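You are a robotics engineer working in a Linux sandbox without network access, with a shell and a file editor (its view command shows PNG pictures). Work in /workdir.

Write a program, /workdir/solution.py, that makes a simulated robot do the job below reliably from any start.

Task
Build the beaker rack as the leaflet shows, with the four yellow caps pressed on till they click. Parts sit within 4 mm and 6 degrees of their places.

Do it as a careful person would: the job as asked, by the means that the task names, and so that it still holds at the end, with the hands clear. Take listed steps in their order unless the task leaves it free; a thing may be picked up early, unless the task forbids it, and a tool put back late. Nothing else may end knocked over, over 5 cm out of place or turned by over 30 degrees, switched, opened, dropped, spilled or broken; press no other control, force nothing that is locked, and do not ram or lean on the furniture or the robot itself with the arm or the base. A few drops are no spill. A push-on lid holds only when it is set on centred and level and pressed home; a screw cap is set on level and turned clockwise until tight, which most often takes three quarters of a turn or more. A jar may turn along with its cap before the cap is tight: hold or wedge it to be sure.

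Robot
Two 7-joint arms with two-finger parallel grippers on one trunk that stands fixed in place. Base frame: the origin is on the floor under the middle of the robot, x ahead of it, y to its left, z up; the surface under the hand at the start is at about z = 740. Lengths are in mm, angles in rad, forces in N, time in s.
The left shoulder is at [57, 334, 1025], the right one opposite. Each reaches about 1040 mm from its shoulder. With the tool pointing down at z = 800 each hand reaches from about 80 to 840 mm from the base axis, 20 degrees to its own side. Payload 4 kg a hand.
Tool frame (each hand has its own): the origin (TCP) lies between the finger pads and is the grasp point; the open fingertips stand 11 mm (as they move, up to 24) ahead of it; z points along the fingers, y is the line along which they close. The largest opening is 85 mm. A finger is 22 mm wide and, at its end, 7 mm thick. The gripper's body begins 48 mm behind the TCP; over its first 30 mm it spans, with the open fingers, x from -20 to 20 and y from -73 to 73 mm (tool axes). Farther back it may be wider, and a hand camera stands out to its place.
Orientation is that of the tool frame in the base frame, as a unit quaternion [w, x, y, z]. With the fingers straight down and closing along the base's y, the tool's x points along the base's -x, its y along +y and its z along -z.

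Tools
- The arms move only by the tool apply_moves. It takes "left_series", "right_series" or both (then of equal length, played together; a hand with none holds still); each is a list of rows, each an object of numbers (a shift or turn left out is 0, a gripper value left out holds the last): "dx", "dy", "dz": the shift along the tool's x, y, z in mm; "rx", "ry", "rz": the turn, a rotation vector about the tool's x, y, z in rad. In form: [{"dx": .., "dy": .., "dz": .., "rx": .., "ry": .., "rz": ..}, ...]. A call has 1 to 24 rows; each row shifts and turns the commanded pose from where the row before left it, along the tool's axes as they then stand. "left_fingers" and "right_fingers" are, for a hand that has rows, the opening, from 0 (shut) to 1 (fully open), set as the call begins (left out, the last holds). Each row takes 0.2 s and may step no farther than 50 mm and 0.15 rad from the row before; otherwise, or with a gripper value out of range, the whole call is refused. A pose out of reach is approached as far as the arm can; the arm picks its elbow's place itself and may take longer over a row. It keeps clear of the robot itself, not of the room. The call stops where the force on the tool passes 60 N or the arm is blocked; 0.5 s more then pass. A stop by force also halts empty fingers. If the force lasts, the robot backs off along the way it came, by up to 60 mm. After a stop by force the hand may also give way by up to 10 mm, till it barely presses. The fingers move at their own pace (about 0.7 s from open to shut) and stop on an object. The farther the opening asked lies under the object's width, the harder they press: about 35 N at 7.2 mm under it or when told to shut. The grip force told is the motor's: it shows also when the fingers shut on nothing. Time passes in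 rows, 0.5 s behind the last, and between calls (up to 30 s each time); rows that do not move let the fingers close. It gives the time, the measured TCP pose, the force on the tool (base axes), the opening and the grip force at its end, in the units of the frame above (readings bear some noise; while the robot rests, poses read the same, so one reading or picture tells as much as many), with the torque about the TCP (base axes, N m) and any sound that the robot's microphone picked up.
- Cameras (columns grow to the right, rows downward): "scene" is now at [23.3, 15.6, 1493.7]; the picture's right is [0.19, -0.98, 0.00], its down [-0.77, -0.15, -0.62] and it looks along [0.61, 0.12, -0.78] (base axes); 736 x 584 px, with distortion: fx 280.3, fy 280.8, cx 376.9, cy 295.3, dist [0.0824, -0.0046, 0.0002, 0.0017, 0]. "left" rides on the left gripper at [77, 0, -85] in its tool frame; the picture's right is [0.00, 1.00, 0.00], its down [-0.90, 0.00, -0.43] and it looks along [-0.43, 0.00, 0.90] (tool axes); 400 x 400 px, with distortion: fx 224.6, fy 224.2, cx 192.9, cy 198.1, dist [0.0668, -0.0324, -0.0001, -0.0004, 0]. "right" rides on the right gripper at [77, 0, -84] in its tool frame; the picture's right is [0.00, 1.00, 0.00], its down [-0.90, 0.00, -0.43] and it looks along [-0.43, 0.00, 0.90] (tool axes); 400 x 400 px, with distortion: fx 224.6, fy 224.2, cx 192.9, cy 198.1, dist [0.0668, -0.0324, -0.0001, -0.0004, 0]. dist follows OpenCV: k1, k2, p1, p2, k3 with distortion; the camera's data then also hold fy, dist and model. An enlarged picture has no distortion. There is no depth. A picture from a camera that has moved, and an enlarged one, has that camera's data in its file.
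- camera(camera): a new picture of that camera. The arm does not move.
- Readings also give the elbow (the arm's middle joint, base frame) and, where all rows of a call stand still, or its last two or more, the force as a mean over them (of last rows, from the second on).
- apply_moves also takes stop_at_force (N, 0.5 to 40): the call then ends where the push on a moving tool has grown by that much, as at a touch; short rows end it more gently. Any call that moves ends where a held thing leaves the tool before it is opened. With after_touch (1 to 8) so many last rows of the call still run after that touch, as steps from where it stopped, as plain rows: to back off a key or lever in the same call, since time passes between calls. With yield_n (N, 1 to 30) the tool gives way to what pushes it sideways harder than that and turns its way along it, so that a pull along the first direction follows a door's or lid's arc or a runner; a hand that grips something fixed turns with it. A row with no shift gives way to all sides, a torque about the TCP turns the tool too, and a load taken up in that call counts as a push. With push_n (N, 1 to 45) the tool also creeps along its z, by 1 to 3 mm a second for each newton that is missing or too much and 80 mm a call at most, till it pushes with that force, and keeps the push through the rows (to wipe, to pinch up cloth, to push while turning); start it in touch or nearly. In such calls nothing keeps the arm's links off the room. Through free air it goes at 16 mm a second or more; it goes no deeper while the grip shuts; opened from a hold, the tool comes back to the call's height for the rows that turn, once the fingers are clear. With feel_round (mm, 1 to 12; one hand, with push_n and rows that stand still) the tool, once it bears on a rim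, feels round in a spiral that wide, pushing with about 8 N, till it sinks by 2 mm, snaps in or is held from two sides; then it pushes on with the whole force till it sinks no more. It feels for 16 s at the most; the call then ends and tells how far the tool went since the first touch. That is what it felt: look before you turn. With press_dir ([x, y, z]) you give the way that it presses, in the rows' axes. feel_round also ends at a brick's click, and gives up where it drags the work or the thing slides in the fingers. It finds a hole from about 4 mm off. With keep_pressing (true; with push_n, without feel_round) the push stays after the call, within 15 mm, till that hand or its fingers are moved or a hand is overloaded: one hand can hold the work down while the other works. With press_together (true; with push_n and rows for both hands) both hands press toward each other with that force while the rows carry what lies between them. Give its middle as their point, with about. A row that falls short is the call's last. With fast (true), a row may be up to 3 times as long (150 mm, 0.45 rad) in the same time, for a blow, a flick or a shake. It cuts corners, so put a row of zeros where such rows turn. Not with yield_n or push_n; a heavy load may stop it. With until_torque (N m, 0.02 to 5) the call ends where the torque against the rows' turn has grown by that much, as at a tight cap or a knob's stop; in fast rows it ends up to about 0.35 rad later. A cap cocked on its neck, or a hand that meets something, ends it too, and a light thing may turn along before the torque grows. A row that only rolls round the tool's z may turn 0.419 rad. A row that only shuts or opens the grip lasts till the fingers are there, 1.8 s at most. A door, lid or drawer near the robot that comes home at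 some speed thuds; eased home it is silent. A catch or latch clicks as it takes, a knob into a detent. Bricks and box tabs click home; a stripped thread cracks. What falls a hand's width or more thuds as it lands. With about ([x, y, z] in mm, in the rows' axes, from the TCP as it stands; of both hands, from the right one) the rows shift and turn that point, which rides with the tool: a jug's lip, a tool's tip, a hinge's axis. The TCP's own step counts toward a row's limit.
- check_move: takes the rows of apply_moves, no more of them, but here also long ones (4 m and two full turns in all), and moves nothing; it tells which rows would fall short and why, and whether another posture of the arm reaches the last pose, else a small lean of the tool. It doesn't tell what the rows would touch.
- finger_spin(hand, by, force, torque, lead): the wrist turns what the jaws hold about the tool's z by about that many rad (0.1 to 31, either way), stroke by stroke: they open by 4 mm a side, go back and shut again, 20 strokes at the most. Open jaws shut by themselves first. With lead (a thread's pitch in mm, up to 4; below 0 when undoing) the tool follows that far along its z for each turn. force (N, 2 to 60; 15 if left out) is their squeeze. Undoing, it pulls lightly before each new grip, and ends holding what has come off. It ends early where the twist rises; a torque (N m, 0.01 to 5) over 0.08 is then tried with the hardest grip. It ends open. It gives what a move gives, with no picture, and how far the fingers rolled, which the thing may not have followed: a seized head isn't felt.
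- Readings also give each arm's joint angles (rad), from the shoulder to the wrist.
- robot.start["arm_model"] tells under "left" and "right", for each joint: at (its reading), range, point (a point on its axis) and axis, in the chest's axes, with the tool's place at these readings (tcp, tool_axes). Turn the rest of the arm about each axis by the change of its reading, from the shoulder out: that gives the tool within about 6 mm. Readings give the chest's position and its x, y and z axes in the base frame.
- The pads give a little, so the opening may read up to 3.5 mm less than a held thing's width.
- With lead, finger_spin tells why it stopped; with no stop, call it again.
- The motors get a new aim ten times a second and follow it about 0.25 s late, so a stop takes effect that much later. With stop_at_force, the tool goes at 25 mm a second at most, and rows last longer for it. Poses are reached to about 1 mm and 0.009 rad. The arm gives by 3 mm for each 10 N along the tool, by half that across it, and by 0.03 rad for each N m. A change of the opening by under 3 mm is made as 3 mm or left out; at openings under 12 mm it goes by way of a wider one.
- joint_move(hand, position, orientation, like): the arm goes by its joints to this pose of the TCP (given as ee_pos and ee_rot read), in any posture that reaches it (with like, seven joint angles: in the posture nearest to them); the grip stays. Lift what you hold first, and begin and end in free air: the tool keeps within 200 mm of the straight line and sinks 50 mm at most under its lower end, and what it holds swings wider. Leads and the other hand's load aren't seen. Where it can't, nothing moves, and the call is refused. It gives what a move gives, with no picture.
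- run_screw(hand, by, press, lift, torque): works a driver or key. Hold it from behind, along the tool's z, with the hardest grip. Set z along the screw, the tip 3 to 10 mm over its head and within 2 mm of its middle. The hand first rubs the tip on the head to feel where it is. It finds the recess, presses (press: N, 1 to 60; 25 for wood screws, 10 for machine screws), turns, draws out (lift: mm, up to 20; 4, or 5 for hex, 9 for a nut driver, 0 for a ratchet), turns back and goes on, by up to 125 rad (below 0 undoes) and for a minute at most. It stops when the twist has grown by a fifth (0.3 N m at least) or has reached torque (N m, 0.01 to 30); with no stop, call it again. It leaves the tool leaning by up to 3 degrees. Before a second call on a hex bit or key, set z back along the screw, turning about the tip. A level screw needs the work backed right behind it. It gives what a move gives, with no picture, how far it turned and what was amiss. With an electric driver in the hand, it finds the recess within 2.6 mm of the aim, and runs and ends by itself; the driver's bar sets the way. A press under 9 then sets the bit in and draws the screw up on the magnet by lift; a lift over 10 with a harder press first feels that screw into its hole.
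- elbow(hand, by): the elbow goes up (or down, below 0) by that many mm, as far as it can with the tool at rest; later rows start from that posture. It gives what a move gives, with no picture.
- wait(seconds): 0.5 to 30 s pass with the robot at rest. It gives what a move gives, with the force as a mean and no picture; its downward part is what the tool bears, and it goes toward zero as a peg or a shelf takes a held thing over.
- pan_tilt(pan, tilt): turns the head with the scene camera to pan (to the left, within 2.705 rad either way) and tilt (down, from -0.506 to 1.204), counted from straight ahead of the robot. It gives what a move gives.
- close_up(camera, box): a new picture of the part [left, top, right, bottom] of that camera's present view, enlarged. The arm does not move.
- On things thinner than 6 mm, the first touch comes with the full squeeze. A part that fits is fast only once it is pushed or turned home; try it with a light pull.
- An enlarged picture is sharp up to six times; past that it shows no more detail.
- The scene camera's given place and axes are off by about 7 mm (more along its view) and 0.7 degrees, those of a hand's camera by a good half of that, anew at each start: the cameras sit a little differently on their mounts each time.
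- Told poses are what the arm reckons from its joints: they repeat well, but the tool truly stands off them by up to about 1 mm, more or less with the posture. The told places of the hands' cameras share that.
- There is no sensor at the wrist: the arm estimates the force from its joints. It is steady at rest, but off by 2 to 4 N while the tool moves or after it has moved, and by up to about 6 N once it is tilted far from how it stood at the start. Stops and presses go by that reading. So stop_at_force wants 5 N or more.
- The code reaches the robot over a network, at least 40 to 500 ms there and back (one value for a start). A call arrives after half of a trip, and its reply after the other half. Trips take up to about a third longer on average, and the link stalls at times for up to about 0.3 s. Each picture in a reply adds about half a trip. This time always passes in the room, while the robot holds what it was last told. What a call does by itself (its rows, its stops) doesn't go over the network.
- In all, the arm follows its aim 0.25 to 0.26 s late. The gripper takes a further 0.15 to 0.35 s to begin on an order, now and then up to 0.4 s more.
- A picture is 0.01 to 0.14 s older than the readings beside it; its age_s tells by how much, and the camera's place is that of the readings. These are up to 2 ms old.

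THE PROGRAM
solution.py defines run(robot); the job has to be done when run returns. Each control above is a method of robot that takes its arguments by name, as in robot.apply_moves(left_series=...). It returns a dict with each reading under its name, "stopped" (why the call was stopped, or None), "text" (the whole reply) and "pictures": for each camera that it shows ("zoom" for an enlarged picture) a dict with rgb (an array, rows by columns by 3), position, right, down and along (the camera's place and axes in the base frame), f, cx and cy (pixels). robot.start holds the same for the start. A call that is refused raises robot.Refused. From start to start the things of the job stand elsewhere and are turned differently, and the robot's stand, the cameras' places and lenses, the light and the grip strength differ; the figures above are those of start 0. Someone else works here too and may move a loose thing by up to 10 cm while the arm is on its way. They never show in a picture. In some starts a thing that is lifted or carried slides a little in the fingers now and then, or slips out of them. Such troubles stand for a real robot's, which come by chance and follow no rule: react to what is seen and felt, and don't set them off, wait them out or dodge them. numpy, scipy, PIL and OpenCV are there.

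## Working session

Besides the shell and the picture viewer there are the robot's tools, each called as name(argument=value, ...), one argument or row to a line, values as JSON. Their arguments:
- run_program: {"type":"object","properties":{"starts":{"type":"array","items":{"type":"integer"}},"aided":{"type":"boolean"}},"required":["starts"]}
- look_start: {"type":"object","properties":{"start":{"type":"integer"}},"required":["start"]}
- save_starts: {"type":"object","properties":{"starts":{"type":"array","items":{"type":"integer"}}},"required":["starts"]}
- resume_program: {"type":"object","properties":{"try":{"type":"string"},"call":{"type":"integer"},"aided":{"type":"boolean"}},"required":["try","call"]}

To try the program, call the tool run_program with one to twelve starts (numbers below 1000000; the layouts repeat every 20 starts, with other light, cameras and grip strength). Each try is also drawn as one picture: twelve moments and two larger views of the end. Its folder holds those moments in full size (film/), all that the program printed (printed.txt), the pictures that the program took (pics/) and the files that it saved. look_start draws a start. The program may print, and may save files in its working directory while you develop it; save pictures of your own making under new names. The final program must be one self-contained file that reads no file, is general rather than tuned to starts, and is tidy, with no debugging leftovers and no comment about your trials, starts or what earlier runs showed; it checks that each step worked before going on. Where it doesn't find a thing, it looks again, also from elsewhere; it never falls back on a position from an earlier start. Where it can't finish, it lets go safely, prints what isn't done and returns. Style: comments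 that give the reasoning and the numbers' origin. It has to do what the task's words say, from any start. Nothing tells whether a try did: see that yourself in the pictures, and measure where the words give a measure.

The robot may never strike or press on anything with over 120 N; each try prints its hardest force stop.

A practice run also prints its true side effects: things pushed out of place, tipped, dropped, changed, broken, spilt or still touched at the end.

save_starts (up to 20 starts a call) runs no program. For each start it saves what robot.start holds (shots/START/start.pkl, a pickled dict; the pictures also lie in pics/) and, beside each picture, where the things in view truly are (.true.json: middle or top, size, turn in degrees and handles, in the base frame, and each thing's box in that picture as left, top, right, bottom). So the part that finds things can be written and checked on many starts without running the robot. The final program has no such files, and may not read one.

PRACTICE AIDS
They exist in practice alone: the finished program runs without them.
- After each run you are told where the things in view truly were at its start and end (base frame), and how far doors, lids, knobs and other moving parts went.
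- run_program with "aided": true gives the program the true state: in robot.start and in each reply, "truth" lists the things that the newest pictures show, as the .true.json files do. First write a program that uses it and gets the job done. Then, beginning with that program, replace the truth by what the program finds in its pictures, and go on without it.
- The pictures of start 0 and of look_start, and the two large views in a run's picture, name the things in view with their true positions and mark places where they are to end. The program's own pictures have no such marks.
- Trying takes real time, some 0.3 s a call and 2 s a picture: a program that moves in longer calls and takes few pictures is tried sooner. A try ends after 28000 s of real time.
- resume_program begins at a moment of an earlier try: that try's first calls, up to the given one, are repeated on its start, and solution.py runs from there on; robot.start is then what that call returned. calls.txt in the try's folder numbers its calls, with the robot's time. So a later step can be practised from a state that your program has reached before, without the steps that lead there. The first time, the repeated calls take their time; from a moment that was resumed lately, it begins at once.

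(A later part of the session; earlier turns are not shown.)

```bash
cd /workdir/dev; wc -l src/*.py; cat src/a_geom.py
```

```text
  265 src/a_geom.py
  309 src/b_vision.py
  141 src/c_arm.py
   90 src/d_parts.py
  486 src/e_job.py
   71 src/z_hooks.py
 1362 total
"""Builds the beaker rack: three grey dividers, three blue ones, four posts, the top frame, four caps.

Every part has a solid model, and its pose is found by fitting the model's edges to pictures. Each
part goes through one loop: locate it, take it, measure it again in the hand just above its place,
lower it till it touches, let go, and look whether it sits. A part that has slid, has been moved or
has fallen merely enters that loop in another pose. Lengths are in mm and angles in rad; poses are
4 x 4 matrices in the robot's base frame.
"""
from collections import namedtuple
from contextlib import suppress
from functools import lru_cache
from itertools import product

import cv2
import numpy as np
from scipy.optimize import least_squares
from scipy.spatial import ConvexHull
from scipy.spatial.transform import Rotation

TABLE = 740.0
UP = np.array([0.0, 0.0, 1.0])
inv = np.linalg.inv
norm = np.linalg.norm
RNG = np.random.default_rng(0)


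# ---------------------------------------------------------------------------------------- poses

def pose(shift=(0, 0, 0), turn=(0, 0, 0)):
    """A pose from a shift and a rotation vector; rows of them give a stack of poses."""
    shift, turn = np.broadcast_arrays(np.asarray(shift, float), np.asarray(turn, float))
    out = np.zeros(shift.shape[:-1] + (4, 4))
    out[..., :3, :3] = Rotation.from_rotvec(turn.copy()).as_matrix()
    out[..., :3, 3] = shift
    out[..., 3, 3] = 1
    return out


def six(T):
    """The shift and rotation vector of a pose, as six numbers."""
    return np.concatenate([T[..., :3, 3], Rotation.from_matrix(T[..., :3, :3]).as_rotvec()], axis=-1)


def carry(T, points):
    return np.asarray(points, float) @ T[:3, :3].T + T[:3, 3]


def raised(T, by):
    return pose(by * UP) @ T


def unit(v):
    return v / (norm(v, axis=-1, keepdims=True) + 1e-12)


def wrap(angle, middle=0.0, period=2 * np.pi):
    return (angle - middle + period / 2) % period + middle - period / 2


def spun(T, towards):
    """The pose(s) turned about their own z so that their x leans as far as it can `towards`."""
    out = T.copy()
    out[..., :3, 1] = unit(np.cross(T[..., :3, 2], towards + np.array([1e-6, 2e-6, 0])))
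    out[..., :3, 0] = np.cross(out[..., :3, 1], T[..., :3, 2])
    return out


# --------------------------------------------------------------------------------- solid models

def box(xs, ys, zs):
    return np.array(list(product(xs, ys, zs)), float)


def ring(radius, z, count=12):
    angles = (np.arange(count) + 0.5) * 2 * np.pi / count
    return np.c_[radius * np.cos(angles), radius * np.sin(angles), np.full(count, z)]


def fourfold(solids):
    return [carry(pose(turn=k * np.pi / 2 * UP), solid) for k in range(4) for solid in solids]


def circle_edge(centre, radius, faces, count):
    """Edge samples on a level circle. Its two faces look out (0), up (90), in (180) or down (-90 degrees)."""
    return [(centre + radius * r, np.cross(UP, r), *(np.cos(a) * r + np.sin(a) * UP for a in np.radians(faces)),
             2 * np.pi * radius / count) for r in ring(1, 0, count)]


class Shape:
    """A rigid thing as a union of convex solids, with sample points along its edges.

    A sample is its point, the edge's direction, the normals of the two faces that meet there, and
    the length of edge that it stands for.
    """
    is_round = False

    def __init__(self, solids, more_edges=(), spacing=4.0):
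        self.solids, self.spacing = solids, spacing
        self.corners = np.vstack(solids)
        self.outermost = self.corners[ConvexHull(self.corners).vertices]
        self.radius = norm(self.corners, axis=1).max()
        self.hulls = [ConvexHull(solid) for solid in solids]
        faces = [np.unique(hull.equations.round(6) + 0.0, axis=0) for hull in self.hulls]
        self.planes = np.vstack(faces)
        self.first = np.cumsum([0] + [len(f) for f in faces[:-1]])
        samples = self.edge_samples() + list(more_edges)
        self.points, self.tangents, self.normals_a, self.normals_b, self.lengths = map(np.array, zip(*samples))
        self.flip = pose(2 * self.points[:, 2].mean() * UP, (np.pi, 0, 0))      # turns it over on the spot
        squares = (self.points ** 2).mean(0)
        self.levers = np.sqrt(squares.sum() - squares)      # how far a turn of 1 rad about each axis moves the edges

    def edge_samples(self):
        samples = []
        for hull in self.hulls:
            for i, neighbours in enumerate(hull.neighbors):
                for j in neighbours[neighbours > i]:
                    a, b = hull.equations[i, :3], hull.equations[j, :3]
                    if a @ b > 0.999:
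                        continue
                    p, q = hull.points[np.intersect1d(hull.simplices[i], hull.simplices[j])]
                    count = int(np.ceil(norm(q - p) / self.spacing))
                    samples += [(p + (q - p) * (k + 0.5) / count, unit(q - p), a, b, norm(q - p) / count)
                                for k in range(count)]
        # A sample that also lies on a second solid is on a seam, not on an edge.
        touched = (self.distances(np.array([s[0] for s in samples])) < 0.05).sum(axis=1)
        return [s for s, count in zip(samples, touched) if count == 1]

    def distances(self, points):
        """How far each point is outside each solid (a lower bound; negative inside)."""
        return np.maximum.reduceat(points @ self.planes[:, :3].T + self.planes[:, 3], self.first, axis=1)

    def lowest(self, poses):
        """The height of the shape's lowest point, at each of these poses."""
        return (poses[..., 2, :3] @ self.outermost.T).min(-1) + poses[..., 2, 3]

    def hides(self, eye, points, grow):
        """Whether the shape, grown by so much, cuts the line from the eye to each point."""
        height = self.planes[:, :3] @ eye + self.planes[:, 3] - grow
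        rate = (points - eye) @ self.planes[:, :3].T + 1e-9
        crossing = -height / rate
        enter = np.maximum.reduceat(np.where(rate < 0, crossing, 0), self.first, axis=1)
        leave = np.minimum.reduceat(np.where(rate > 0, crossing, 1), self.first, axis=1)
        return ((enter > 0) & (enter < np.minimum(leave, 1))).any(axis=1)    # the camera's own case has enter = 0


class RoundShape(Shape):
    """A turned part, from sections (radius, z, radius, z) and visible circles. It is drawn with its x towards the eye."""
    is_round = True

    def __init__(self, sections, rims):
        self.sections = sections
        solids = [np.vstack([ring(r0, z0), ring(r1, z1)]) for r0, z0, r1, z1 in sections]
        super().__init__(solids, [s for r, z, *faces in rims for s in circle_edge(z * UP, r, faces, 16)])

    def edge_samples(self):
        samples, front = [], np.array([1.0, 0, 0])
        for (r0, z0, r1, z1), side in product(self.sections, (-1, 1)):
            p, q = np.array([0, side * r0, z0]), np.array([0, side * r1, z1])
            count = int(np.ceil(norm(q - p) / 2.5))
            lean = np.array([0, 1e-3 * side, 0])
            samples += [(p + (q - p) * (k + 0.5) / count, unit(q - p), lean + front, lean - front, norm(q - p) / count)
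                        for k in range(count)]
        return samples


# The kit's measures, in mm, as read off enlarged pictures. Each model's origin is its middle.
PITCH = 57.0        # from slot to slot
CORNER = 108.0      # from the rack's middle to a post, along each axis
CORNERS = [np.array([x, y, 0]) * CORNER for x, y in ((1, -1), (-1, -1), (1, 1), (-1, 1))]


def divider_shape(slots_up):
    """228 x 4 x 56, with three slots 5.2 wide and half as deep as the plate, and chamfered lead-ins."""
    side = 1 if slots_up else -1
    end_cut = {1: 3, -1: 6}     # the upper corners are cut back by 3 mm, the lower ones by 6

    def plate(x0, x1, half, cut0, cut1):
        outline = [(x0, 0), (x1, 0), (x0, 28 - cut0), (x0 + 3, 28), (x1, 28 - cut1), (x1 - 3, 28)]
        return np.array([(x, y, half * z) for x, z in outline for y in (-2, 2)], float)

    bounds = [-114] + [x + d for x in (-PITCH, 0, PITCH) for d in (-2.6, 2.6)] + [114]
    cuts = [end_cut[side]] + [6] * 6 + [end_cut[side]]
    teeth = [plate(*bounds[k:k + 2], side, *cuts[k:k + 2]) for k in range(0, 8, 2)]
    return Shape(teeth + [plate(-114, 114, -side, end_cut[-side], end_cut[-side])])


def square_shape(half_height, wall, hole, more=()):
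    """240 mm square: four walls between 24 mm corner blocks, each of which has a hole."""
    zs = (-half_height, half_height)
    side = [box((120 - wall, 120), (-96, 96), zs), box((96, 120), (96, 120), zs), *more]
    return Shape(fourfold(side), [s for c in CORNERS for s in circle_edge(c + half_height * UP, hole, (90, 180), 20)])


RIBS = [box((107, 115), (y + 2.6 * s, y + 6.1 * s), (-15, 20)) for y in (-PITCH, 0, PITCH) for s in (-1, 1)]
BASE = square_shape(20, 5, 6.5, RIBS)
FRAME = square_shape(10, 10, 5.5)
GREY, BLUE = divider_shape(True), divider_shape(False)
POST = RoundShape([(4.25, -48.5, 6, -45.5), (6, -45.5, 6, -28.5), (9, -28.5, 9, 16.5), (5, 16.5, 5, 43.5),
                   (5, 43.5, 2, 48.5)], [(4.25, -48.5, 0, -90), (9, -28.5, 0, -90), (9, 16.5, 0, 90), (2, 48.5, 0, 90)])
# Only the hole, a seam and the chamfer tell a cap's top from its underside.
CAP = RoundShape([(11, -8.5, 11, 6.5), (11, 6.5, 9, 8.5)],
                 [(5.4, -8.5, -90, -90), (11, -8.5, 0, -90), (11, 3.5, 0, 0), (11, 6.5, 0, 45), (9, 8.5, 45, 90)])

# What the kit comes on. The dividers stand 34 mm apart in clips; the posts stand in a row of collars
# inside the frame, opposite a row of caps. These layouts only tell where to look first.
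CLIP_ROWS = 34.0 * np.array([2.5, 1.5, 0.5, -0.5, -1.5, -2.5])
TRAY_ROWS = (66.0, 22.0, -22.0, -66.0)


def tray_shapes(x, y, fittings):
    """A tray's floor, and apart from it its rim and fittings, whose edges a search has to ignore."""
    rim = [box((s * (x - 5), s * (x + 2)), (-y, y), (0, 4)) for s in (-1, 1)]
    rim += [box((-x, x), (s * (y - 5), s * (y + 2)), (0, 4)) for s in (-1, 1)]
    return Shape([box((-x, x), (-y, y), (0, 4))]), Shape(rim + fittings)


DIVIDER_TRAY, CLIPS = tray_shapes(135, 117, [box((x - 6, x + 6), (y - 6, y + 6), (4, 20)) for x in (-87, 87) for y in CLIP_ROWS])
FRAME_TRAY, COLLARS = tray_shapes(142, 142, [np.vstack([ring(10, 4), ring(10, 16)]) + [35, y, 0] for y in TRAY_ROWS])
BLUE_TRIO = Shape([solid + [0, y, 0] for solid in BLUE.solids for y in (-34, 0, 34)])
# The leaflet leans back at about 45 degrees from as little as 140 mm behind the base's middle.
LEAFLET = Shape([box((150 + 20 * k, 400), (-330, 330), (24 * k, 24 * k + 24)) for k in range(10)], spacing=20)


def fingertip(opening):
    """How far the fingertips stand ahead of the TCP: they swing on 57 mm links, from 11 to 24 mm."""
    return np.sqrt(57 ** 2 - (opening / 2 - 5) ** 2) - 32.5


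@lru_cache(maxsize=None)
def hand_shape(opening):
    """The gripper, its camera and the wrist, in the tool frame; drawn over pictures and a little stout."""
    y, tip = opening / 2, fingertip(opening)

    def link(half_width, outline):
        return np.array([(x, y_, z) for x in (-half_width, half_width) for y_, z in outline], float)

    pad = [(x, y_, z) for x, z in ((7, tip), (11, tip - 4), (11, tip - 38)) for y_ in (y, y + 7)]
    finger = [np.array(pad + [(-x, y_, z) for x, y_, z in pad]),
              link(8, [(y + 7, tip - 2), (y + 12, tip - 7), (y + 7, tip - 38), (y + 14, tip - 38)]),
              link(19.5, [(y + 1, tip - 41), (y + 13, tip - 38), (y + 32, tip - 47), (6, -78), (60, -95),
                          (56 + y * 0.4, -85 + y * 0.3)])]
    return Shape(finger + [f * [1, -1, 1] for f in finger] + [
        np.vstack([box((-20, 20), (-30, 30), (-66,)), ring(41, -85), ring(46, -150)]),
        np.vstack([ring(49, -135), ring(49, -320)]),
        box((45, 100), (-19, 19), (-125, -88)),     # the camera
        box((20, 75), (-50, 50), (-175, -140)),     # its bracket
        box((-75, -35), (-20, 20), (-120, -80))])   # the box opposite


LIMB = Shape([np.vstack([ring(85, -250), ring(85, 250)])], spacing=100)     # an upper arm or a forearm


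class Body:
    """A shape at a pose."""

    def __init__(self, shape, where, colour=None):
        self.shape, self.pose, self.colour = shape, where, colour

    def distance(self, points):
        return self.shape.distances(carry(inv(self.pose), points)).min(axis=1)

    def hides(self, eye, points, grow):
        back = inv(self.pose)
        return self.shape.hides(carry(back, eye), carry(back, points), grow)
```

```bash
cd /workdir/dev; cat src/b_vision.py
```

```text
# --------------------------------------------------------------------------------------- vision

def ramp(value, low, high):
    return np.clip((value - low) / (high - low), 0, 1)


# How much a pixel looks like each material, from 0 to 1. They are ratios, so that shade and the
# cameras' exposure matter little; the bounds lie between the material and the wood or the trays.
COLOURS = {
    'blue': lambda r, g, b: ramp((b - np.maximum(r, g)) / (b + 20), 0.12, 0.24),
    'yellow': lambda r, g, b: ramp((np.minimum(r, g) - b) / (r + 20), 0.35, 0.48),
    'grey': lambda r, g, b: ramp(abs(r - b) / (r + 20), 0.2, 0.11) * ramp(g, 60, 200),
    'beige': lambda r, g, b: ramp((r - b) / (r + 20), 0.08, 0.2) * ramp(g, 50, 140),
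}
BASE_COLOUR = np.array([215, 195, 155])     # as it looks where the trays look neutral


def sample(image, uv):
    uv = uv.astype(np.float32)
    return cv2.remap(image, uv[..., 0], uv[..., 1], cv2.INTER_LINEAR, borderMode=cv2.BORDER_CONSTANT)


def slopes(image):
    return [cv2.Sobel(image, cv2.CV_32F, dx, 1 - dx, scale=1 / 8) for dx in (1, 0)]


def camera_pose(picture):
    axes = np.column_stack([picture[key] for key in ('right', 'down', 'along')])
    return pose(picture['position'], Rotation.from_matrix(axes).as_rotvec())


class View:
    """An undistorted picture, its camera's pose, and the robot's own bodies at that moment."""

    def __init__(self, picture, mount, gains, robot_bodies):
        self.told = camera_pose(picture)
        self.camera = self.told @ mount
        self.f, self.centre = picture['f'], np.array([picture['cx'], picture['cy']])
        self.robot_bodies = robot_bodies
        self.rgb = cv2.GaussianBlur((picture['rgb'] * gains).astype(np.float32), (0, 0), 0.8)
        self.size = np.array(self.rgb.shape[1::-1])
        self.gx, self.gy = slopes(self.rgb)
        # The slope that counts as half an edge: a step of some 10 grey levels, more in a grainy picture.
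        self.faint = 2.0 + 1.5 * np.percentile(norm(self.gx, axis=2), 30)

    @property
    def eye(self):
        return self.camera[:3, 3]

    def project(self, points):
        local = (points - self.eye) @ self.camera[:3, :3]
        return self.centre + self.f * local[..., :2] / np.maximum(local[..., 2:], 1)

    def pixels_per_mm(self, point):
        return self.f / max((point - self.eye) @ self.camera[:3, 2], 40)

    def posed(self, shape, T):
        return spun(T, self.eye - T[..., :3, 3]) if shape.is_round else T

    def visible(self, shape, T, others):
        """The indices of the edge samples that are in the picture and that nothing hides."""
        T = self.posed(shape, T)
        points, eye = carry(T, shape.points), carry(inv(T), self.eye)
        uv, sight = self.project(points), eye - shape.points
        faces = np.maximum((sight * shape.normals_a).sum(1), (sight * shape.normals_b).sum(1)) > 0
        index = np.flatnonzero(faces & (uv > 4).all(1) & (uv < self.size - 5).all(1))
        for body, grow in [(Body(shape, T), -0.4)] + [(b, 0.3) for b in others] + [(b, 1.5) for b in self.robot_bodies]:
            index = index[~body.hides(self.eye, points[index], grow)]
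        return index

    def cover(self, bodies):
        """A mask of the pixels that these bodies take up."""
        mask = np.zeros(self.rgb.shape[:2], np.uint8)
        for body in bodies:
            for solid in body.shape.solids:
                points = carry(body.pose, solid)
                points = points[(points - self.eye) @ self.camera[:3, 2] > 5]
                if len(points) > 2:
                    cv2.fillConvexPoly(mask, cv2.convexHull(self.project(points).round().astype(np.int32)), 1)
        return cv2.dilate(mask, np.ones((5, 5), np.uint8)) > 0

    def cues(self, colour, ignored):
        """Per pixel: the thinned edges beside a colour, as doubled-angle vectors, and the likeness to it.

        With doubled angles an edge along a model's edge counts for it and one across it against it,
        so that a lattice or other clutter sums to nothing.
        """
        xx, yy, xy = [(a * b).sum(2) for a, b in ((self.gx, self.gx), (self.gy, self.gy), (self.gx, self.gy))]
        energy = np.hypot(xx - yy, 2 * xy) + 1e-6
        angle = np.arctan2(2 * xy, xx - yy) / 2
        grid, step = np.indices(energy.shape)[::-1].transpose(1, 2, 0), np.dstack([np.cos(angle), np.sin(angle)])
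        crest = energy >= np.maximum(sample(energy, grid + step), sample(energy, grid - step))
        likeness = COLOURS[colour](*self.rgb.transpose(2, 0, 1))
        beside = ramp(cv2.dilate(likeness, np.ones((5, 5), np.uint8)), -0.05, 0.3)
        weight = crest * beside / (energy + 3 * self.faint ** 2)
        cues = np.dstack([weight * (xx - yy), weight * 2 * xy, likeness])
        cues[self.cover(ignored)] = 0
        return cues.astype(np.float32)


class Evidence:
    """Scores many poses of a shape at once against one view, blurred so that near misses count."""

    def __init__(self, view, shape, colour, index, ignored, near):
        self.view, self.shape = view, shape
        stride = len(index) // 130 + 1      # some 100 samples are enough for a search
        self.index, self.lengths = index[::stride], shape.lengths[index[::stride]] * stride
        self.cues, self.zoom = view.cues(colour, ignored), view.pixels_per_mm(near)

    def blur(self, mm):
        # The maps are shrunk till the blur is 1.5 of their pixels; 3.8 = 1.5 sqrt(2 pi) scales a clean edge to 1.
        size = np.ceil(self.view.size / max(1.0, mm * self.zoom / 1.5)).astype(int)
        self.shrink = size / self.view.size
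        maps = cv2.GaussianBlur(cv2.resize(self.cues, tuple(size), interpolation=cv2.INTER_AREA), (0, 0), 1.5)
        self.maps = 3.8 * np.dstack([maps[..., :2] / np.float32(self.shrink[0]), *slopes(maps[..., 2])])

    def score(self, poses):
        """The length of edge, in mm, that the picture bears out, plus the outline with the right colour inside."""
        view, shape, index = self.view, self.shape, self.index
        if not len(index):
            return np.zeros(len(poses))
        local = (inv(view.camera) @ view.posed(shape, poses))[:, :3].astype(np.float32)

        def turned(vectors):
            return (local[:, :, :3] @ vectors[index].T.astype(np.float32)).transpose(1, 0, 2)

        point = turned(shape.points) + local[:, :, 3].T[:, :, None]
        a, b = turned(shape.normals_a), turned(shape.normals_b)
        front_a, front_b = (point * a).sum(0) < 0, (point * b).sum(0) < 0
        across = np.cross(point, turned(shape.tangents), axis=0)    # normal of the plane through eye and edge
        length = np.hypot(across[0], across[1]) + 1e-6
        nx, ny = across[:2] / length * np.sign((across * (a + b)).sum(0))
        depth = np.maximum(point[2], 1)
        uv = view.centre + view.f * (point[:2] / depth).transpose(1, 2, 0)
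        cos2, sin2, cx, cy = sample(self.maps, (uv + 0.5) * self.shrink - 0.5).transpose(2, 0, 1)
        edge = np.clip(cos2 * (nx * nx - ny * ny) + sin2 * 2 * nx * ny, -0.5, 1) - 0.1
        outline = front_a != front_b
        gain = edge * (outline + 0.5 * (front_a & front_b)) - 1.5 * outline * (cx * nx + cy * ny)
        return (gain * np.minimum(length / depth, 1)) @ self.lengths


class Guess:
    """A guessed pose, and its uncertainty along and about some axes (the thing's own, if none are given)."""

    def __init__(self, where, spread, axes=None):
        self.pose, self.spread = where, np.asarray(spread, float)
        self.pivot = np.eye(4) if axes is None else inv(where) @ axes

    def moved(self, poses, steps):
        return poses @ self.pivot @ pose(steps[..., :3], steps[..., 3:]) @ inv(self.pivot)

    def offsets(self, poses):
        return six(inv(self.pose @ self.pivot) @ poses @ self.pivot)


def level_guess(where, shift, turn):
    """A guess for a thing that may have been pushed about, but neither lifted nor tilted."""
    return Guess(where, (shift, shift, 0.3, 0.002, 0.002, turn), pose(where[:3, 3]))


def climb(shape, seeds, evidence, guess, blurs, penalty, keep, cell):
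    """Lets the best seeds climb by random steps through ever sharper maps; returns the best few.

    Only one seed is kept in each cube of `cell` times the blur, so that one decoy can't take all places.
    """
    def score(poses):
        return np.concatenate([sum(e.score(chunk) for e in evidence) - penalty(chunk)
                               for chunk in np.array_split(poses, len(poses) // 500 + 1)])

    # A step moves the shape's edges by about the blur, so a long, thin part may roll far in one.
    squares = (carry(inv(guess.pivot), shape.points) ** 2).mean(0)
    levers = np.r_[1, 1, 1, np.sqrt(squares.sum() - squares)]
    poses = seeds
    for blur in blurs:
        for e in evidence:
            e.blur(blur)
        scores = score(poses)
        order = np.argsort(-scores)
        best = order[np.sort(np.unique((poses[order, :3, 3] / (cell * blur)).round(), axis=0, return_index=True)[1])[:keep]]
        poses, scores = poses[best], scores[best]
        stride = np.minimum(0.7 * blur / levers, 0.5 * guess.spread)
        for _ in range(6):
            size = (10 * len(poses), 6)
            trials = guess.moved(np.repeat(poses, 10, axis=0), RNG.normal(size=size) * stride * (RNG.random(size) < 0.6))
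            gains = score(trials).reshape(-1, 10)
            better = gains.max(1) > scores
            poses[better] = trials[10 * np.arange(len(poses)) + gains.argmax(1)][better]
            scores = np.maximum(scores, gains.max(1))
        keep = max(keep // 2, 4)
    return poses[np.argsort(-scores)]


def refine(shape, T, guess, views, others):
    """Gauss-Newton fit of the visible edges to the nearest crests in the pictures.

    Returns the pose, the length of edge that lies on a crest, and the length that should be visible.
    """
    offsets = np.arange(-5, 5.1, 0.5)
    for round_no, reach in enumerate((2.5, 2.0, 1.5, 1.2, 1.0, 1.0)):
        if round_no % 3 == 0:
            seen = [view.visible(shape, T, others) for view in views]
        matrix, vector = np.diag(guess.spread ** -2), -guess.offsets(T) / guess.spread ** 2
        matched = shown = 0.0
        for view, index in zip(views, seen):
            if not len(index):
                continue
            drawn, axes = view.posed(shape, T), T @ guess.pivot
            points = carry(drawn, shape.points[index])
            uv, depth = view.project(points), (points - view.eye) @ view.camera[:3, 2]
            across = np.cross(points - view.eye, shape.tangents[index] @ drawn[:3, :3].T)
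            normal = across @ view.camera[:3, :2]
            length = norm(normal, axis=1) + 1e-6
            normal, across = normal / length[:, None], across / length[:, None]
            line = uv[:, None] + offsets[:, None] * normal[:, None]
            gx, gy = sample(view.gx, line), sample(view.gy, line)
            nx, ny = normal[:, 0, None, None], normal[:, 1, None, None]
            slope, slant = norm(gx * nx + gy * ny, axis=2), norm(gy * nx - gx * ny, axis=2)
            left, mid, right = slope[:, :-2], slope[:, 1:-1], slope[:, 2:]
            crest = (mid > left) & (mid >= right) & (slant[:, 1:-1] < 0.6 * mid)
            offset = offsets[1:-1] + 0.25 * crest * (right - left) / np.maximum(2 * mid - left - right, 1e-6)
            weight = crest * mid ** 2 / (mid ** 2 + 3 * view.faint ** 2) * np.exp(-0.5 * (offset / reach) ** 2)
            pick = np.arange(len(index)), weight.argmax(1)
            lengths = shape.lengths[index] * np.minimum(length / depth, 1)
            weight, offset = weight[pick] * lengths, offset[pick]
            matched, shown = matched + weight.sum(), shown + lengths.sum()
            push = (across * (view.f / depth)[:, None]) @ axes[:3, :3]
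            jacobian = np.c_[push, np.cross(carry(inv(axes), points), push)]
            # Each 10 mm of edge counts as one measurement, good to 0.5 pixel and 0.3 mm of the model.
            weight = weight / 10 / (0.5 ** 2 + (0.3 * view.f / depth) ** 2)
            matrix, vector = matrix + (jacobian.T * weight) @ jacobian, vector + jacobian.T @ (weight * offset)
        T = guess.moved(T, np.linalg.solve(matrix, vector))
    return T, matched, shown


def apart(shape, T, other):
    """The farthest that any point of the shape lies from where it would be at the other pose."""
    if shape.is_round:
        T = spun(T, other[:3, 0])
    return norm(carry(T, shape.corners) - carry(other, shape.corners), axis=1).max()


def best_of(shape, candidates, count, guess_for, views, others, penalty):
    """Refines so many distinct candidates; returns the best pose and the share of its edges that is borne out."""
    tried = []
    for T in candidates:
        if len(tried) < count and all(apart(shape, T, other) > 1.5 for other in tried):
            tried.append(T)
    fits = [refine(shape, T, guess_for(T), views, others) for T in tried]
    T, matched, shown = max(fits, key=lambda f: f[1] - 0.25 * f[2] - penalty(f[0]))
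    return T, matched / (shown + 0.3 * shape.radius)


def fit(shape, colour, guess, views, others):
    """The pose near a guess, and how well the pictures bear it out (0 to 1)."""
    evidence = [Evidence(v, shape, colour, v.visible(shape, guess.pose, others), [], guess.pose[:3, 3]) for v in views]

    def penalty(poses):
        return 0.015 * shape.radius * ((guess.offsets(poses) / guess.spread) ** 2).sum(-1)

    seeds = guess.moved(guess.pose, RNG.normal(size=(500, 6)) * guess.spread * np.linspace(0, 1.5, 500)[:, None])
    doubt = max(guess.spread[:3].max(), guess.spread[3:].max() * shape.radius)
    found = climb(shape, seeds, evidence, guess, [b for b in (6, 3) if b < 0.7 * doubt] + [1.5, 0.8], penalty, 16, 0.3)
    return best_of(shape, [found[0], guess.pose, *found[1:]], 4, lambda T: guess, views, others, penalty)


LEVEL, ANYHOW = (20, 20, 0.3, 0.002, 0.002, 0.2), (20, 20, 20, 0.5, 0.5, 0.5)     # how freely a search may step


def seek(shape, colour, seeds, spread, views, others, hints=()):
    """The best pose among widely strewn seeds and a few hints. What known things of that colour explain is left out."""
    alike = [body for body in others if body.colour == colour]
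    evidence = [Evidence(v, shape, colour, np.arange(len(shape.points)), alike + v.robot_bodies, seeds[:, :3, 3].mean(0))
                for v in views]

    def sunk(poses):
        return 0.1 * shape.radius * np.maximum(TABLE - 2 - shape.lowest(poses), 0)

    def unlikely(T):
        inside = sum(shape.lengths[body.distance(carry(T, shape.points)) < -1].sum() for body in others)
        return sunk(T) + 4 * inside - sum(e.score(T[None])[0] for e in evidence)

    found = climb(shape, seeds, evidence, Guess(seeds[0], spread), (10, 6, 3, 1.5), sunk, 240, 2)
    return best_of(shape, [*hints, *found], 10, lambda T: Guess(T, spread), views, others, unlikely)


def seek_base(view):
    """The base is as pale as the table and full of edges; what stands out is its square of four dark holes."""
    cell, origin = 2.0, np.array([150, -550, TABLE + 40])
    plane = origin + cell * np.indices((400, 550, 1)).reshape(3, 400, 550).transpose(1, 2, 0)
    top, green, blue = sample(view.rgb, view.project(plane)).transpose(2, 0, 1)
    around = cv2.morphologyEx(top, cv2.MORPH_CLOSE, cv2.getStructuringElement(cv2.MORPH_ELLIPSE, (9, 9)))
    spots = cv2.GaussianBlur((around - top) / (around + 40), (0, 0), 1.5)
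    near = cv2.dilate(spots, np.ones((3, 3), np.uint8))
    peaks = np.argwhere(spots == near)
    peaks = peaks[np.argsort(-spots[tuple(peaks.T)])[:400]]
    # Two peaks make one side. A camera that is nearer or farther than told scales it by a few per cent.
    sides = peaks[:, None] - peaks
    scales = norm(sides, axis=2) * cell / (2 * CORNER)
    ends, starts = np.nonzero((abs(scales - 1) < 0.09) & (sides[..., 0] > abs(sides[..., 1])))
    sides, scales = sides[ends, starts], scales[ends, starts]
    corners = peaks[starts] + np.stack([0 * sides, sides, sides @ [[0, 1], [-1, 0]], sides @ [[1, 1], [-1, 1]]])
    # The frame has the same four holes, but the dark tray shows between them.
    pale = sample(cv2.blur(COLOURS['beige'](top, green, blue), (80, 80)), corners.mean(axis=0, keepdims=True)[..., ::-1])[0]
    merit = sample(near, corners[..., ::-1]).min(axis=0) * pale ** 2
    centres = view.eye + (origin + cell * corners.mean(axis=0) @ np.eye(2, 3) - view.eye) / scales[:, None]
    squares = pose(centres - 20 * UP, np.arctan2(sides[:, 1:], sides[:, :1]) * UP)
    best = np.argsort(-merit)[:(merit >= 0.6 * merit.max()).sum()]
    return best_of(BASE, squares[best], 6, lambda T: Guess(T, (3, 3, 3, 0.015, 0.015, 0.02)), [view], [], lambda T: 0)
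```

```bash
cd /workdir/dev; cat src/c_arm.py src/d_parts.py
```

```text
# ----------------------------------------------------------------------------------------- arms

class Trouble(Exception):
    """A step did not go as planned, so the part has to be looked for and taken anew."""


class Link:
    """The robot's controls. A refusal is a trouble like any other; sounds are kept, since one may come a call late."""

    def __init__(self, robot):
        self.robot, self.start, self.heard = robot, robot.start, ''

    def call(self, control, **arguments):
        try:
            reply = getattr(self.robot, control)(**arguments)
        except self.robot.Refused as refusal:
            raise Trouble(f'refused: {refusal}') from refusal
        self.heard += str(reply.get('heard', ''))
        return reply


def tool(position, yaw, pitch=0.0):
    """Fingers down, the camera's side towards `yaw`; a positive pitch tips the fingers that way."""
    return pose(position, yaw * UP) @ pose(turn=(np.pi, 0, 0)) @ pose(turn=(0, pitch, 0))


def lean(T):
    """The rotation vector that takes straight down to the tool's z."""
    axis = np.array([T[1, 2], -T[0, 2], 0])
    return unit(axis) * np.arctan2(norm(axis), -T[2, 2])


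def way_out(T):
    """The steepest way up along which open pads slide off what lies between them."""
    return unit(UP - T[2, 1] * T[:3, 1])


def backed_off(T, by):
    return pose(by * way_out(T)) @ T


class Arm:
    # From the robot's arm model: upper arm, forearm, and the wrist's distance behind the TCP.
    UPPER, FORE, WRIST = 421.0, 314.0, 309.5

    def __init__(self, link, side):
        self.link, self.side, self.sign = link, side, 1 if side == 'left' else -1
        start = link.start
        self.shoulder = start['chest position'] + np.dot(start['arm_model'][side]['point'][1], start['chest axes'])
        self.read(start)
        self.aim = self.pose
        self.lens = inv(self.pose) @ camera_pose(start['pictures'][side])

    def read(self, reply):
        w, x, y, z = reply[self.side + '_ee_rot']
        self.pose = pose(reply[self.side + '_ee_pos'], Rotation.from_quat([x, y, z, w]).as_rotvec())
        self.force, self.opening = np.array(reply[self.side + '_force']), reply[self.side + '_opening']
        self.elbow, self.joints = np.array(reply[self.side + '_elbow']), np.array(reply[self.side + '_joint angles'])
        return reply

    @property
    def hand(self):
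        return Body(hand_shape(round(self.opening)), self.pose)

    @property
    def bodies(self):
        """The hand, and the two limbs, which often stand in the scene camera's way."""
        chain = np.array([self.shoulder, self.elbow, carry(self.pose, -self.WRIST * UP)])
        return [self.hand] + [Body(LIMB, pose((a + b) / 2, np.pi * unit(unit(b - a) + UP))) for a, b in zip(chain, chain[1:])]

    def yaw(self, T):
        """The camera side's azimuth once the lean is taken out, unwrapped about the middle of the last joint's range."""
        x, y, _ = T[:3, 1] - T[2, 1] / (1 - T[2, 2] + 1e-9) * (UP - T[:3, 2])
        return wrap(np.arctan2(x, -y), -0.5 * self.sign)

    def bearing(self, point):
        return np.arctan2(*(point - self.shoulder)[1::-1])

    def strain(self, T):
        """A cost that grows as a tool pose nears the arm's limits; 5 or more means that it won't do."""
        line = T[:3, 3] - self.WRIST * T[:3, 2] - self.shoulder
        span = norm(line)
        # The elbow stands above the line from shoulder to wrist; the wrist bends 2.04 rad at most.
        sag = np.arccos(np.clip((span ** 2 + self.FORE ** 2 - self.UPPER ** 2) / (2 * span * self.FORE), -1, 1))
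        forearm = np.cos(sag) * unit(line) - np.sin(sag) * unit(UP - line[2] * line / span ** 2)
        bend, tilt = np.arccos(np.clip(forearm @ T[:3, 2], -1, 1)), np.arccos(np.clip(-T[2, 2], -1, 1))
        twist = abs(self.yaw(T) - np.arctan2(line[1], line[0]) + 0.2 * self.sign)
        limits = ((span, 685, 728), (-span, -300, -255), (bend, 1.6, 1.92), (twist, 2.2, 2.85), (tilt, 0.85, 1.25))
        return 0.05 * twist + sum(5 * max(0, (value - easy) / (most - easy)) ** 2 for value, easy, most in limits)

    def between(self, A, B, step):
        """Poses from A to B. The yaw goes the way that keeps the last joint in range, not the shortest."""
        a, b = (np.r_[T[:3, 3], lean(T), self.yaw(T)] for T in (A, B))
        count = int(max(norm((b - a)[:3]) / step, (norm((b - a)[3:6]) + abs(b - a)[6]) / 0.14)) + 1     # rows turn 0.15 at most
        return [pose(v[:3], v[3:6]) @ tool((0, 0, 0), v[6]) for v in np.linspace(a, b, count + 1)[1:]]

    def move(self, *goals, step=40.0, opening=None, **options):
        """Goes through the goals in straight lines; returns whether a touch has ended the move."""
        path = [self.aim]
        for goal in goals:
            path += self.between(path[-1], goal, step)
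        rows = [dict(zip(('dx', 'dy', 'dz', 'rx', 'ry', 'rz'), map(float, six(inv(a) @ b)))) for a, b in zip(path, path[1:])]
        if opening is not None:
            options[self.side + '_fingers'] = opening / 85
        for first in range(0, len(rows), 24):
            reply = self.read(self.link.call('apply_moves', **{self.side + '_series': rows[first:first + 24]}, **options))
            stopped, short = reply['stopped'], any('out of reach' in key for key in reply)
            if stopped or short:
                self.aim = self.pose
                if short or 'stop_at_force' not in options or 'left the tool' in stopped:
                    raise Trouble(stopped or 'out of reach')
                return True
        # Rows are relative, so errors would add up: while nothing pushes, the aim leans to the reading.
        self.aim = path[-1] @ pose(*np.split(six(inv(path[-1]) @ self.pose) * (0.5 if norm(self.force) < 4 else 0), 2))
        return False

    def grip(self, opening):
        self.read(self.link.call('apply_moves', **{self.side + '_series': [{'dx': 0.0}], self.side + '_fingers': opening / 85}))

    def unwind(self):
        """Goes by its joints to a pose high beside the work, in which each is far from its ends."""
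        home = tool((450, 430 * self.sign, 1030), 0)
        x, y, z, w = map(float, Rotation.from_matrix(home[:3, :3]).as_quat())
        self.read(self.link.call('joint_move', hand=self.side, position=home[:3, 3].tolist(), orientation=[w, x, y, z],
                                 like=[0, 0.2, 0, 1.8, 0, 1.1, 0]))
        self.aim = self.pose

    def sighting(self, target, yaw, pitch, distance):
        """The tool pose from which the camera sees a point 0.2 rad above its axis, clear of the fingers."""
        T = tool((0, 0, 0), yaw, pitch)
        camera = T @ self.lens
        sight = np.cos(0.2) * camera[:3, 2] - np.sin(0.2) * camera[:3, 1]
        return pose(target - distance * sight - camera[:3, 3]) @ T

    def vantage(self, target, swing, pitch, distance):
        """A sighting swung aside from the arm's own direction, as far as the arm's reach allows."""
        options = [(abs(more) - share, self.sighting(target, self.bearing(target) + share * swing, pitch + more, distance))
                   for share in (1, 0.8, 0.6, 0.4) for more in np.arange(-0.45, 0.5, 0.15)]
        return min(options, key=lambda option: option[0] + self.strain(option[1]))[1]


# ------------------------------------------------------------------------------ parts and grasps

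Grasp = namedtuple('Grasp', 'pose width opening cost')      # the tool's pose in the part's frame
Kind = namedtuple('Kind', 'name shape colour turns lead_in grasps')
Plan = namedtuple('Plan', 'cost arm grasp pick place')


def grasp(point, yaw, pitch, bite, width, opening, cost=0.0, turned=np.eye(4)):
    """A grasp whose fingertips reach `bite` past a point. A slight pitch is best: the camera then looks down."""
    T = pose(point) @ turned @ tool((0, 0, 0), yaw, pitch) @ pose((bite - fingertip(width)) * UP)
    return Grasp(T, width, opening, cost + abs(pitch - 0.25))


def bite_for(depth, pitch):
    """The bite at which a pitched pad's lower corner, which has a 4 mm chamfer, goes just so deep."""
    c, s = abs(np.cos(pitch)), abs(np.sin(pitch))
    return (depth - 11 * s + 4 * min(c, s)) / c


PITCHES = (0.25, 0.15, 0.35, 0.05, 0.45, -0.1, 0.55, -0.25, 0.65)
# A post or cap that lies on its side is taken at 45 degrees, and stands once the hand has swung to
# the other 45 degrees. One that stands on its head needs two such swings.
SWINGS = np.radians([45, -45, 60, -60, 90, -90, 135, -135])

# Dividers go by their faces, in the middle if they may; a blue one half a cell aside, since the
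# fingers have to fit between the grey ones.
FACE_GRASPS = [grasp((x, 0, 10), 0, p, 12, 4, 18, abs(x) / 100)
               for x in PITCH * np.array([0, 0.5, -0.5, 1.5, -1.5]) for p in PITCHES]
# One that has fallen flat goes by its long edges, far enough aside to leave room for the other hand.
EDGE_GRASPS = [grasp((x, 0, 0), 0, p, bite, 56, opening, 2 * abs(p) - bite / 20 - opening / 100, pose(turn=(roll, 0, 0)))
               for x in (30, -30) for roll in (np.pi / 2, -np.pi / 2) for p in (0, 0.2, -0.2)
               for bite in (9, 5, 1.5) for opening in (70, 62)]
POST_GRASPS = ([grasp((0, 0, -4), 0, p, 12, 18, 36) for p in PITCHES]
               + [grasp((0, 0, z), 0, p, 3.5, 18, opening, 1 - opening / 100) for p in SWINGS for z in (-4, 6) for opening in (36, 26)]
               + [grasp((0, 0, z), 0, p, 3.5, width, 26, 1.2) for p in (0, 0.4, -0.4, *SWINGS) for z, width in ((33, 10), (-38, 12))])
# Caps and the frame are taken as deep as they may be: the pads end 2 to 3 mm above their undersides.
CAP_GRASPS = [grasp((0, 0, 0), 0, p, bite_for(6.5, p), 22, opening, 1 - opening / 50)
              for p in (*PITCHES, *SWINGS) for opening in (40, 30)]
FRAME_GRASPS = [grasp((0, 115, 0), yaw, p, bite_for(7.5, p), 10, 30, p) for yaw in (0, np.pi) for p in (0.15, 0.05, 0.3, -0.1)]

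# `turns` is how many turns about its upright a part may be set in by; `lead_in` is how far above its
# seat it first meets the ribs, the grey dividers, the hole's rim or the pins' tips.
GREY_DIVIDER = Kind('grey divider', GREY, 'grey', 2, 35, FACE_GRASPS)
BLUE_DIVIDER = Kind('blue divider', BLUE, 'blue', 2, 56, FACE_GRASPS)
CORNER_POST = Kind('post', POST, 'grey', 24, 20, POST_GRASPS)
TOP_FRAME = Kind('top frame', FRAME, 'beige', 4, 32, FRAME_GRASPS)
POST_CAP = Kind('cap', CAP, 'yellow', 24, 11, CAP_GRASPS)


class Part(Body):
    """A piece of the kit: where it is believed to be, and its seat in the base's frame."""

    def __init__(self, kind, where, seat):
        super().__init__(kind.shape, where, kind.colour)
        self.kind, self.seat = kind, seat
        self.on_tray = self.taken_from = where
        self.known, self.seated = True, False
        self.symmetries = pose(turn=np.arange(kind.turns)[:, None] * 2 * np.pi / kind.turns * UP)

    def nearest(self, T):
        """Of the poses that look the same as T, the one nearest to the part's present turn."""
        if self.shape.is_round:
            return spun(T, self.pose[:3, 0])
        return max(T @ self.symmetries, key=lambda same: same[:3, 0] @ self.pose[:3, 0])


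def clearance(hand, bodies):
    """The least gap between a hand and the table or any of these bodies."""
    points = carry(hand.pose, hand.shape.points)
    gap = points[:, 2].min() - TABLE
    for body in bodies:
        near = points[norm(points - body.pose[:3, 3], axis=1) < body.shape.radius + 5]
        if len(near):
            theirs = carry(body.pose, body.shape.points)
            gap = min(gap, body.distance(near).min(), hand.distance(theirs).min())
    return gap


def height_map(bodies):
    """A function that gives the height of the highest thing within 16 mm of each point."""
    def cells(points):
        return np.clip((points[:, :2] + [0, 1000]) / 4, 0, 499).round().astype(np.int32)

    heights = np.full((500, 500), TABLE, np.float32)
    for solid in sorted((carry(b.pose, s) for b in bodies for s in b.shape.solids), key=lambda s: s[:, 2].max()):
        cv2.fillConvexPoly(heights, cv2.convexHull(cells(solid)), float(solid[:, 2].max()))
    heights = cv2.dilate(heights, np.ones((9, 9), np.uint8))
    return lambda points: heights[tuple(cells(points).T[::-1])]
```

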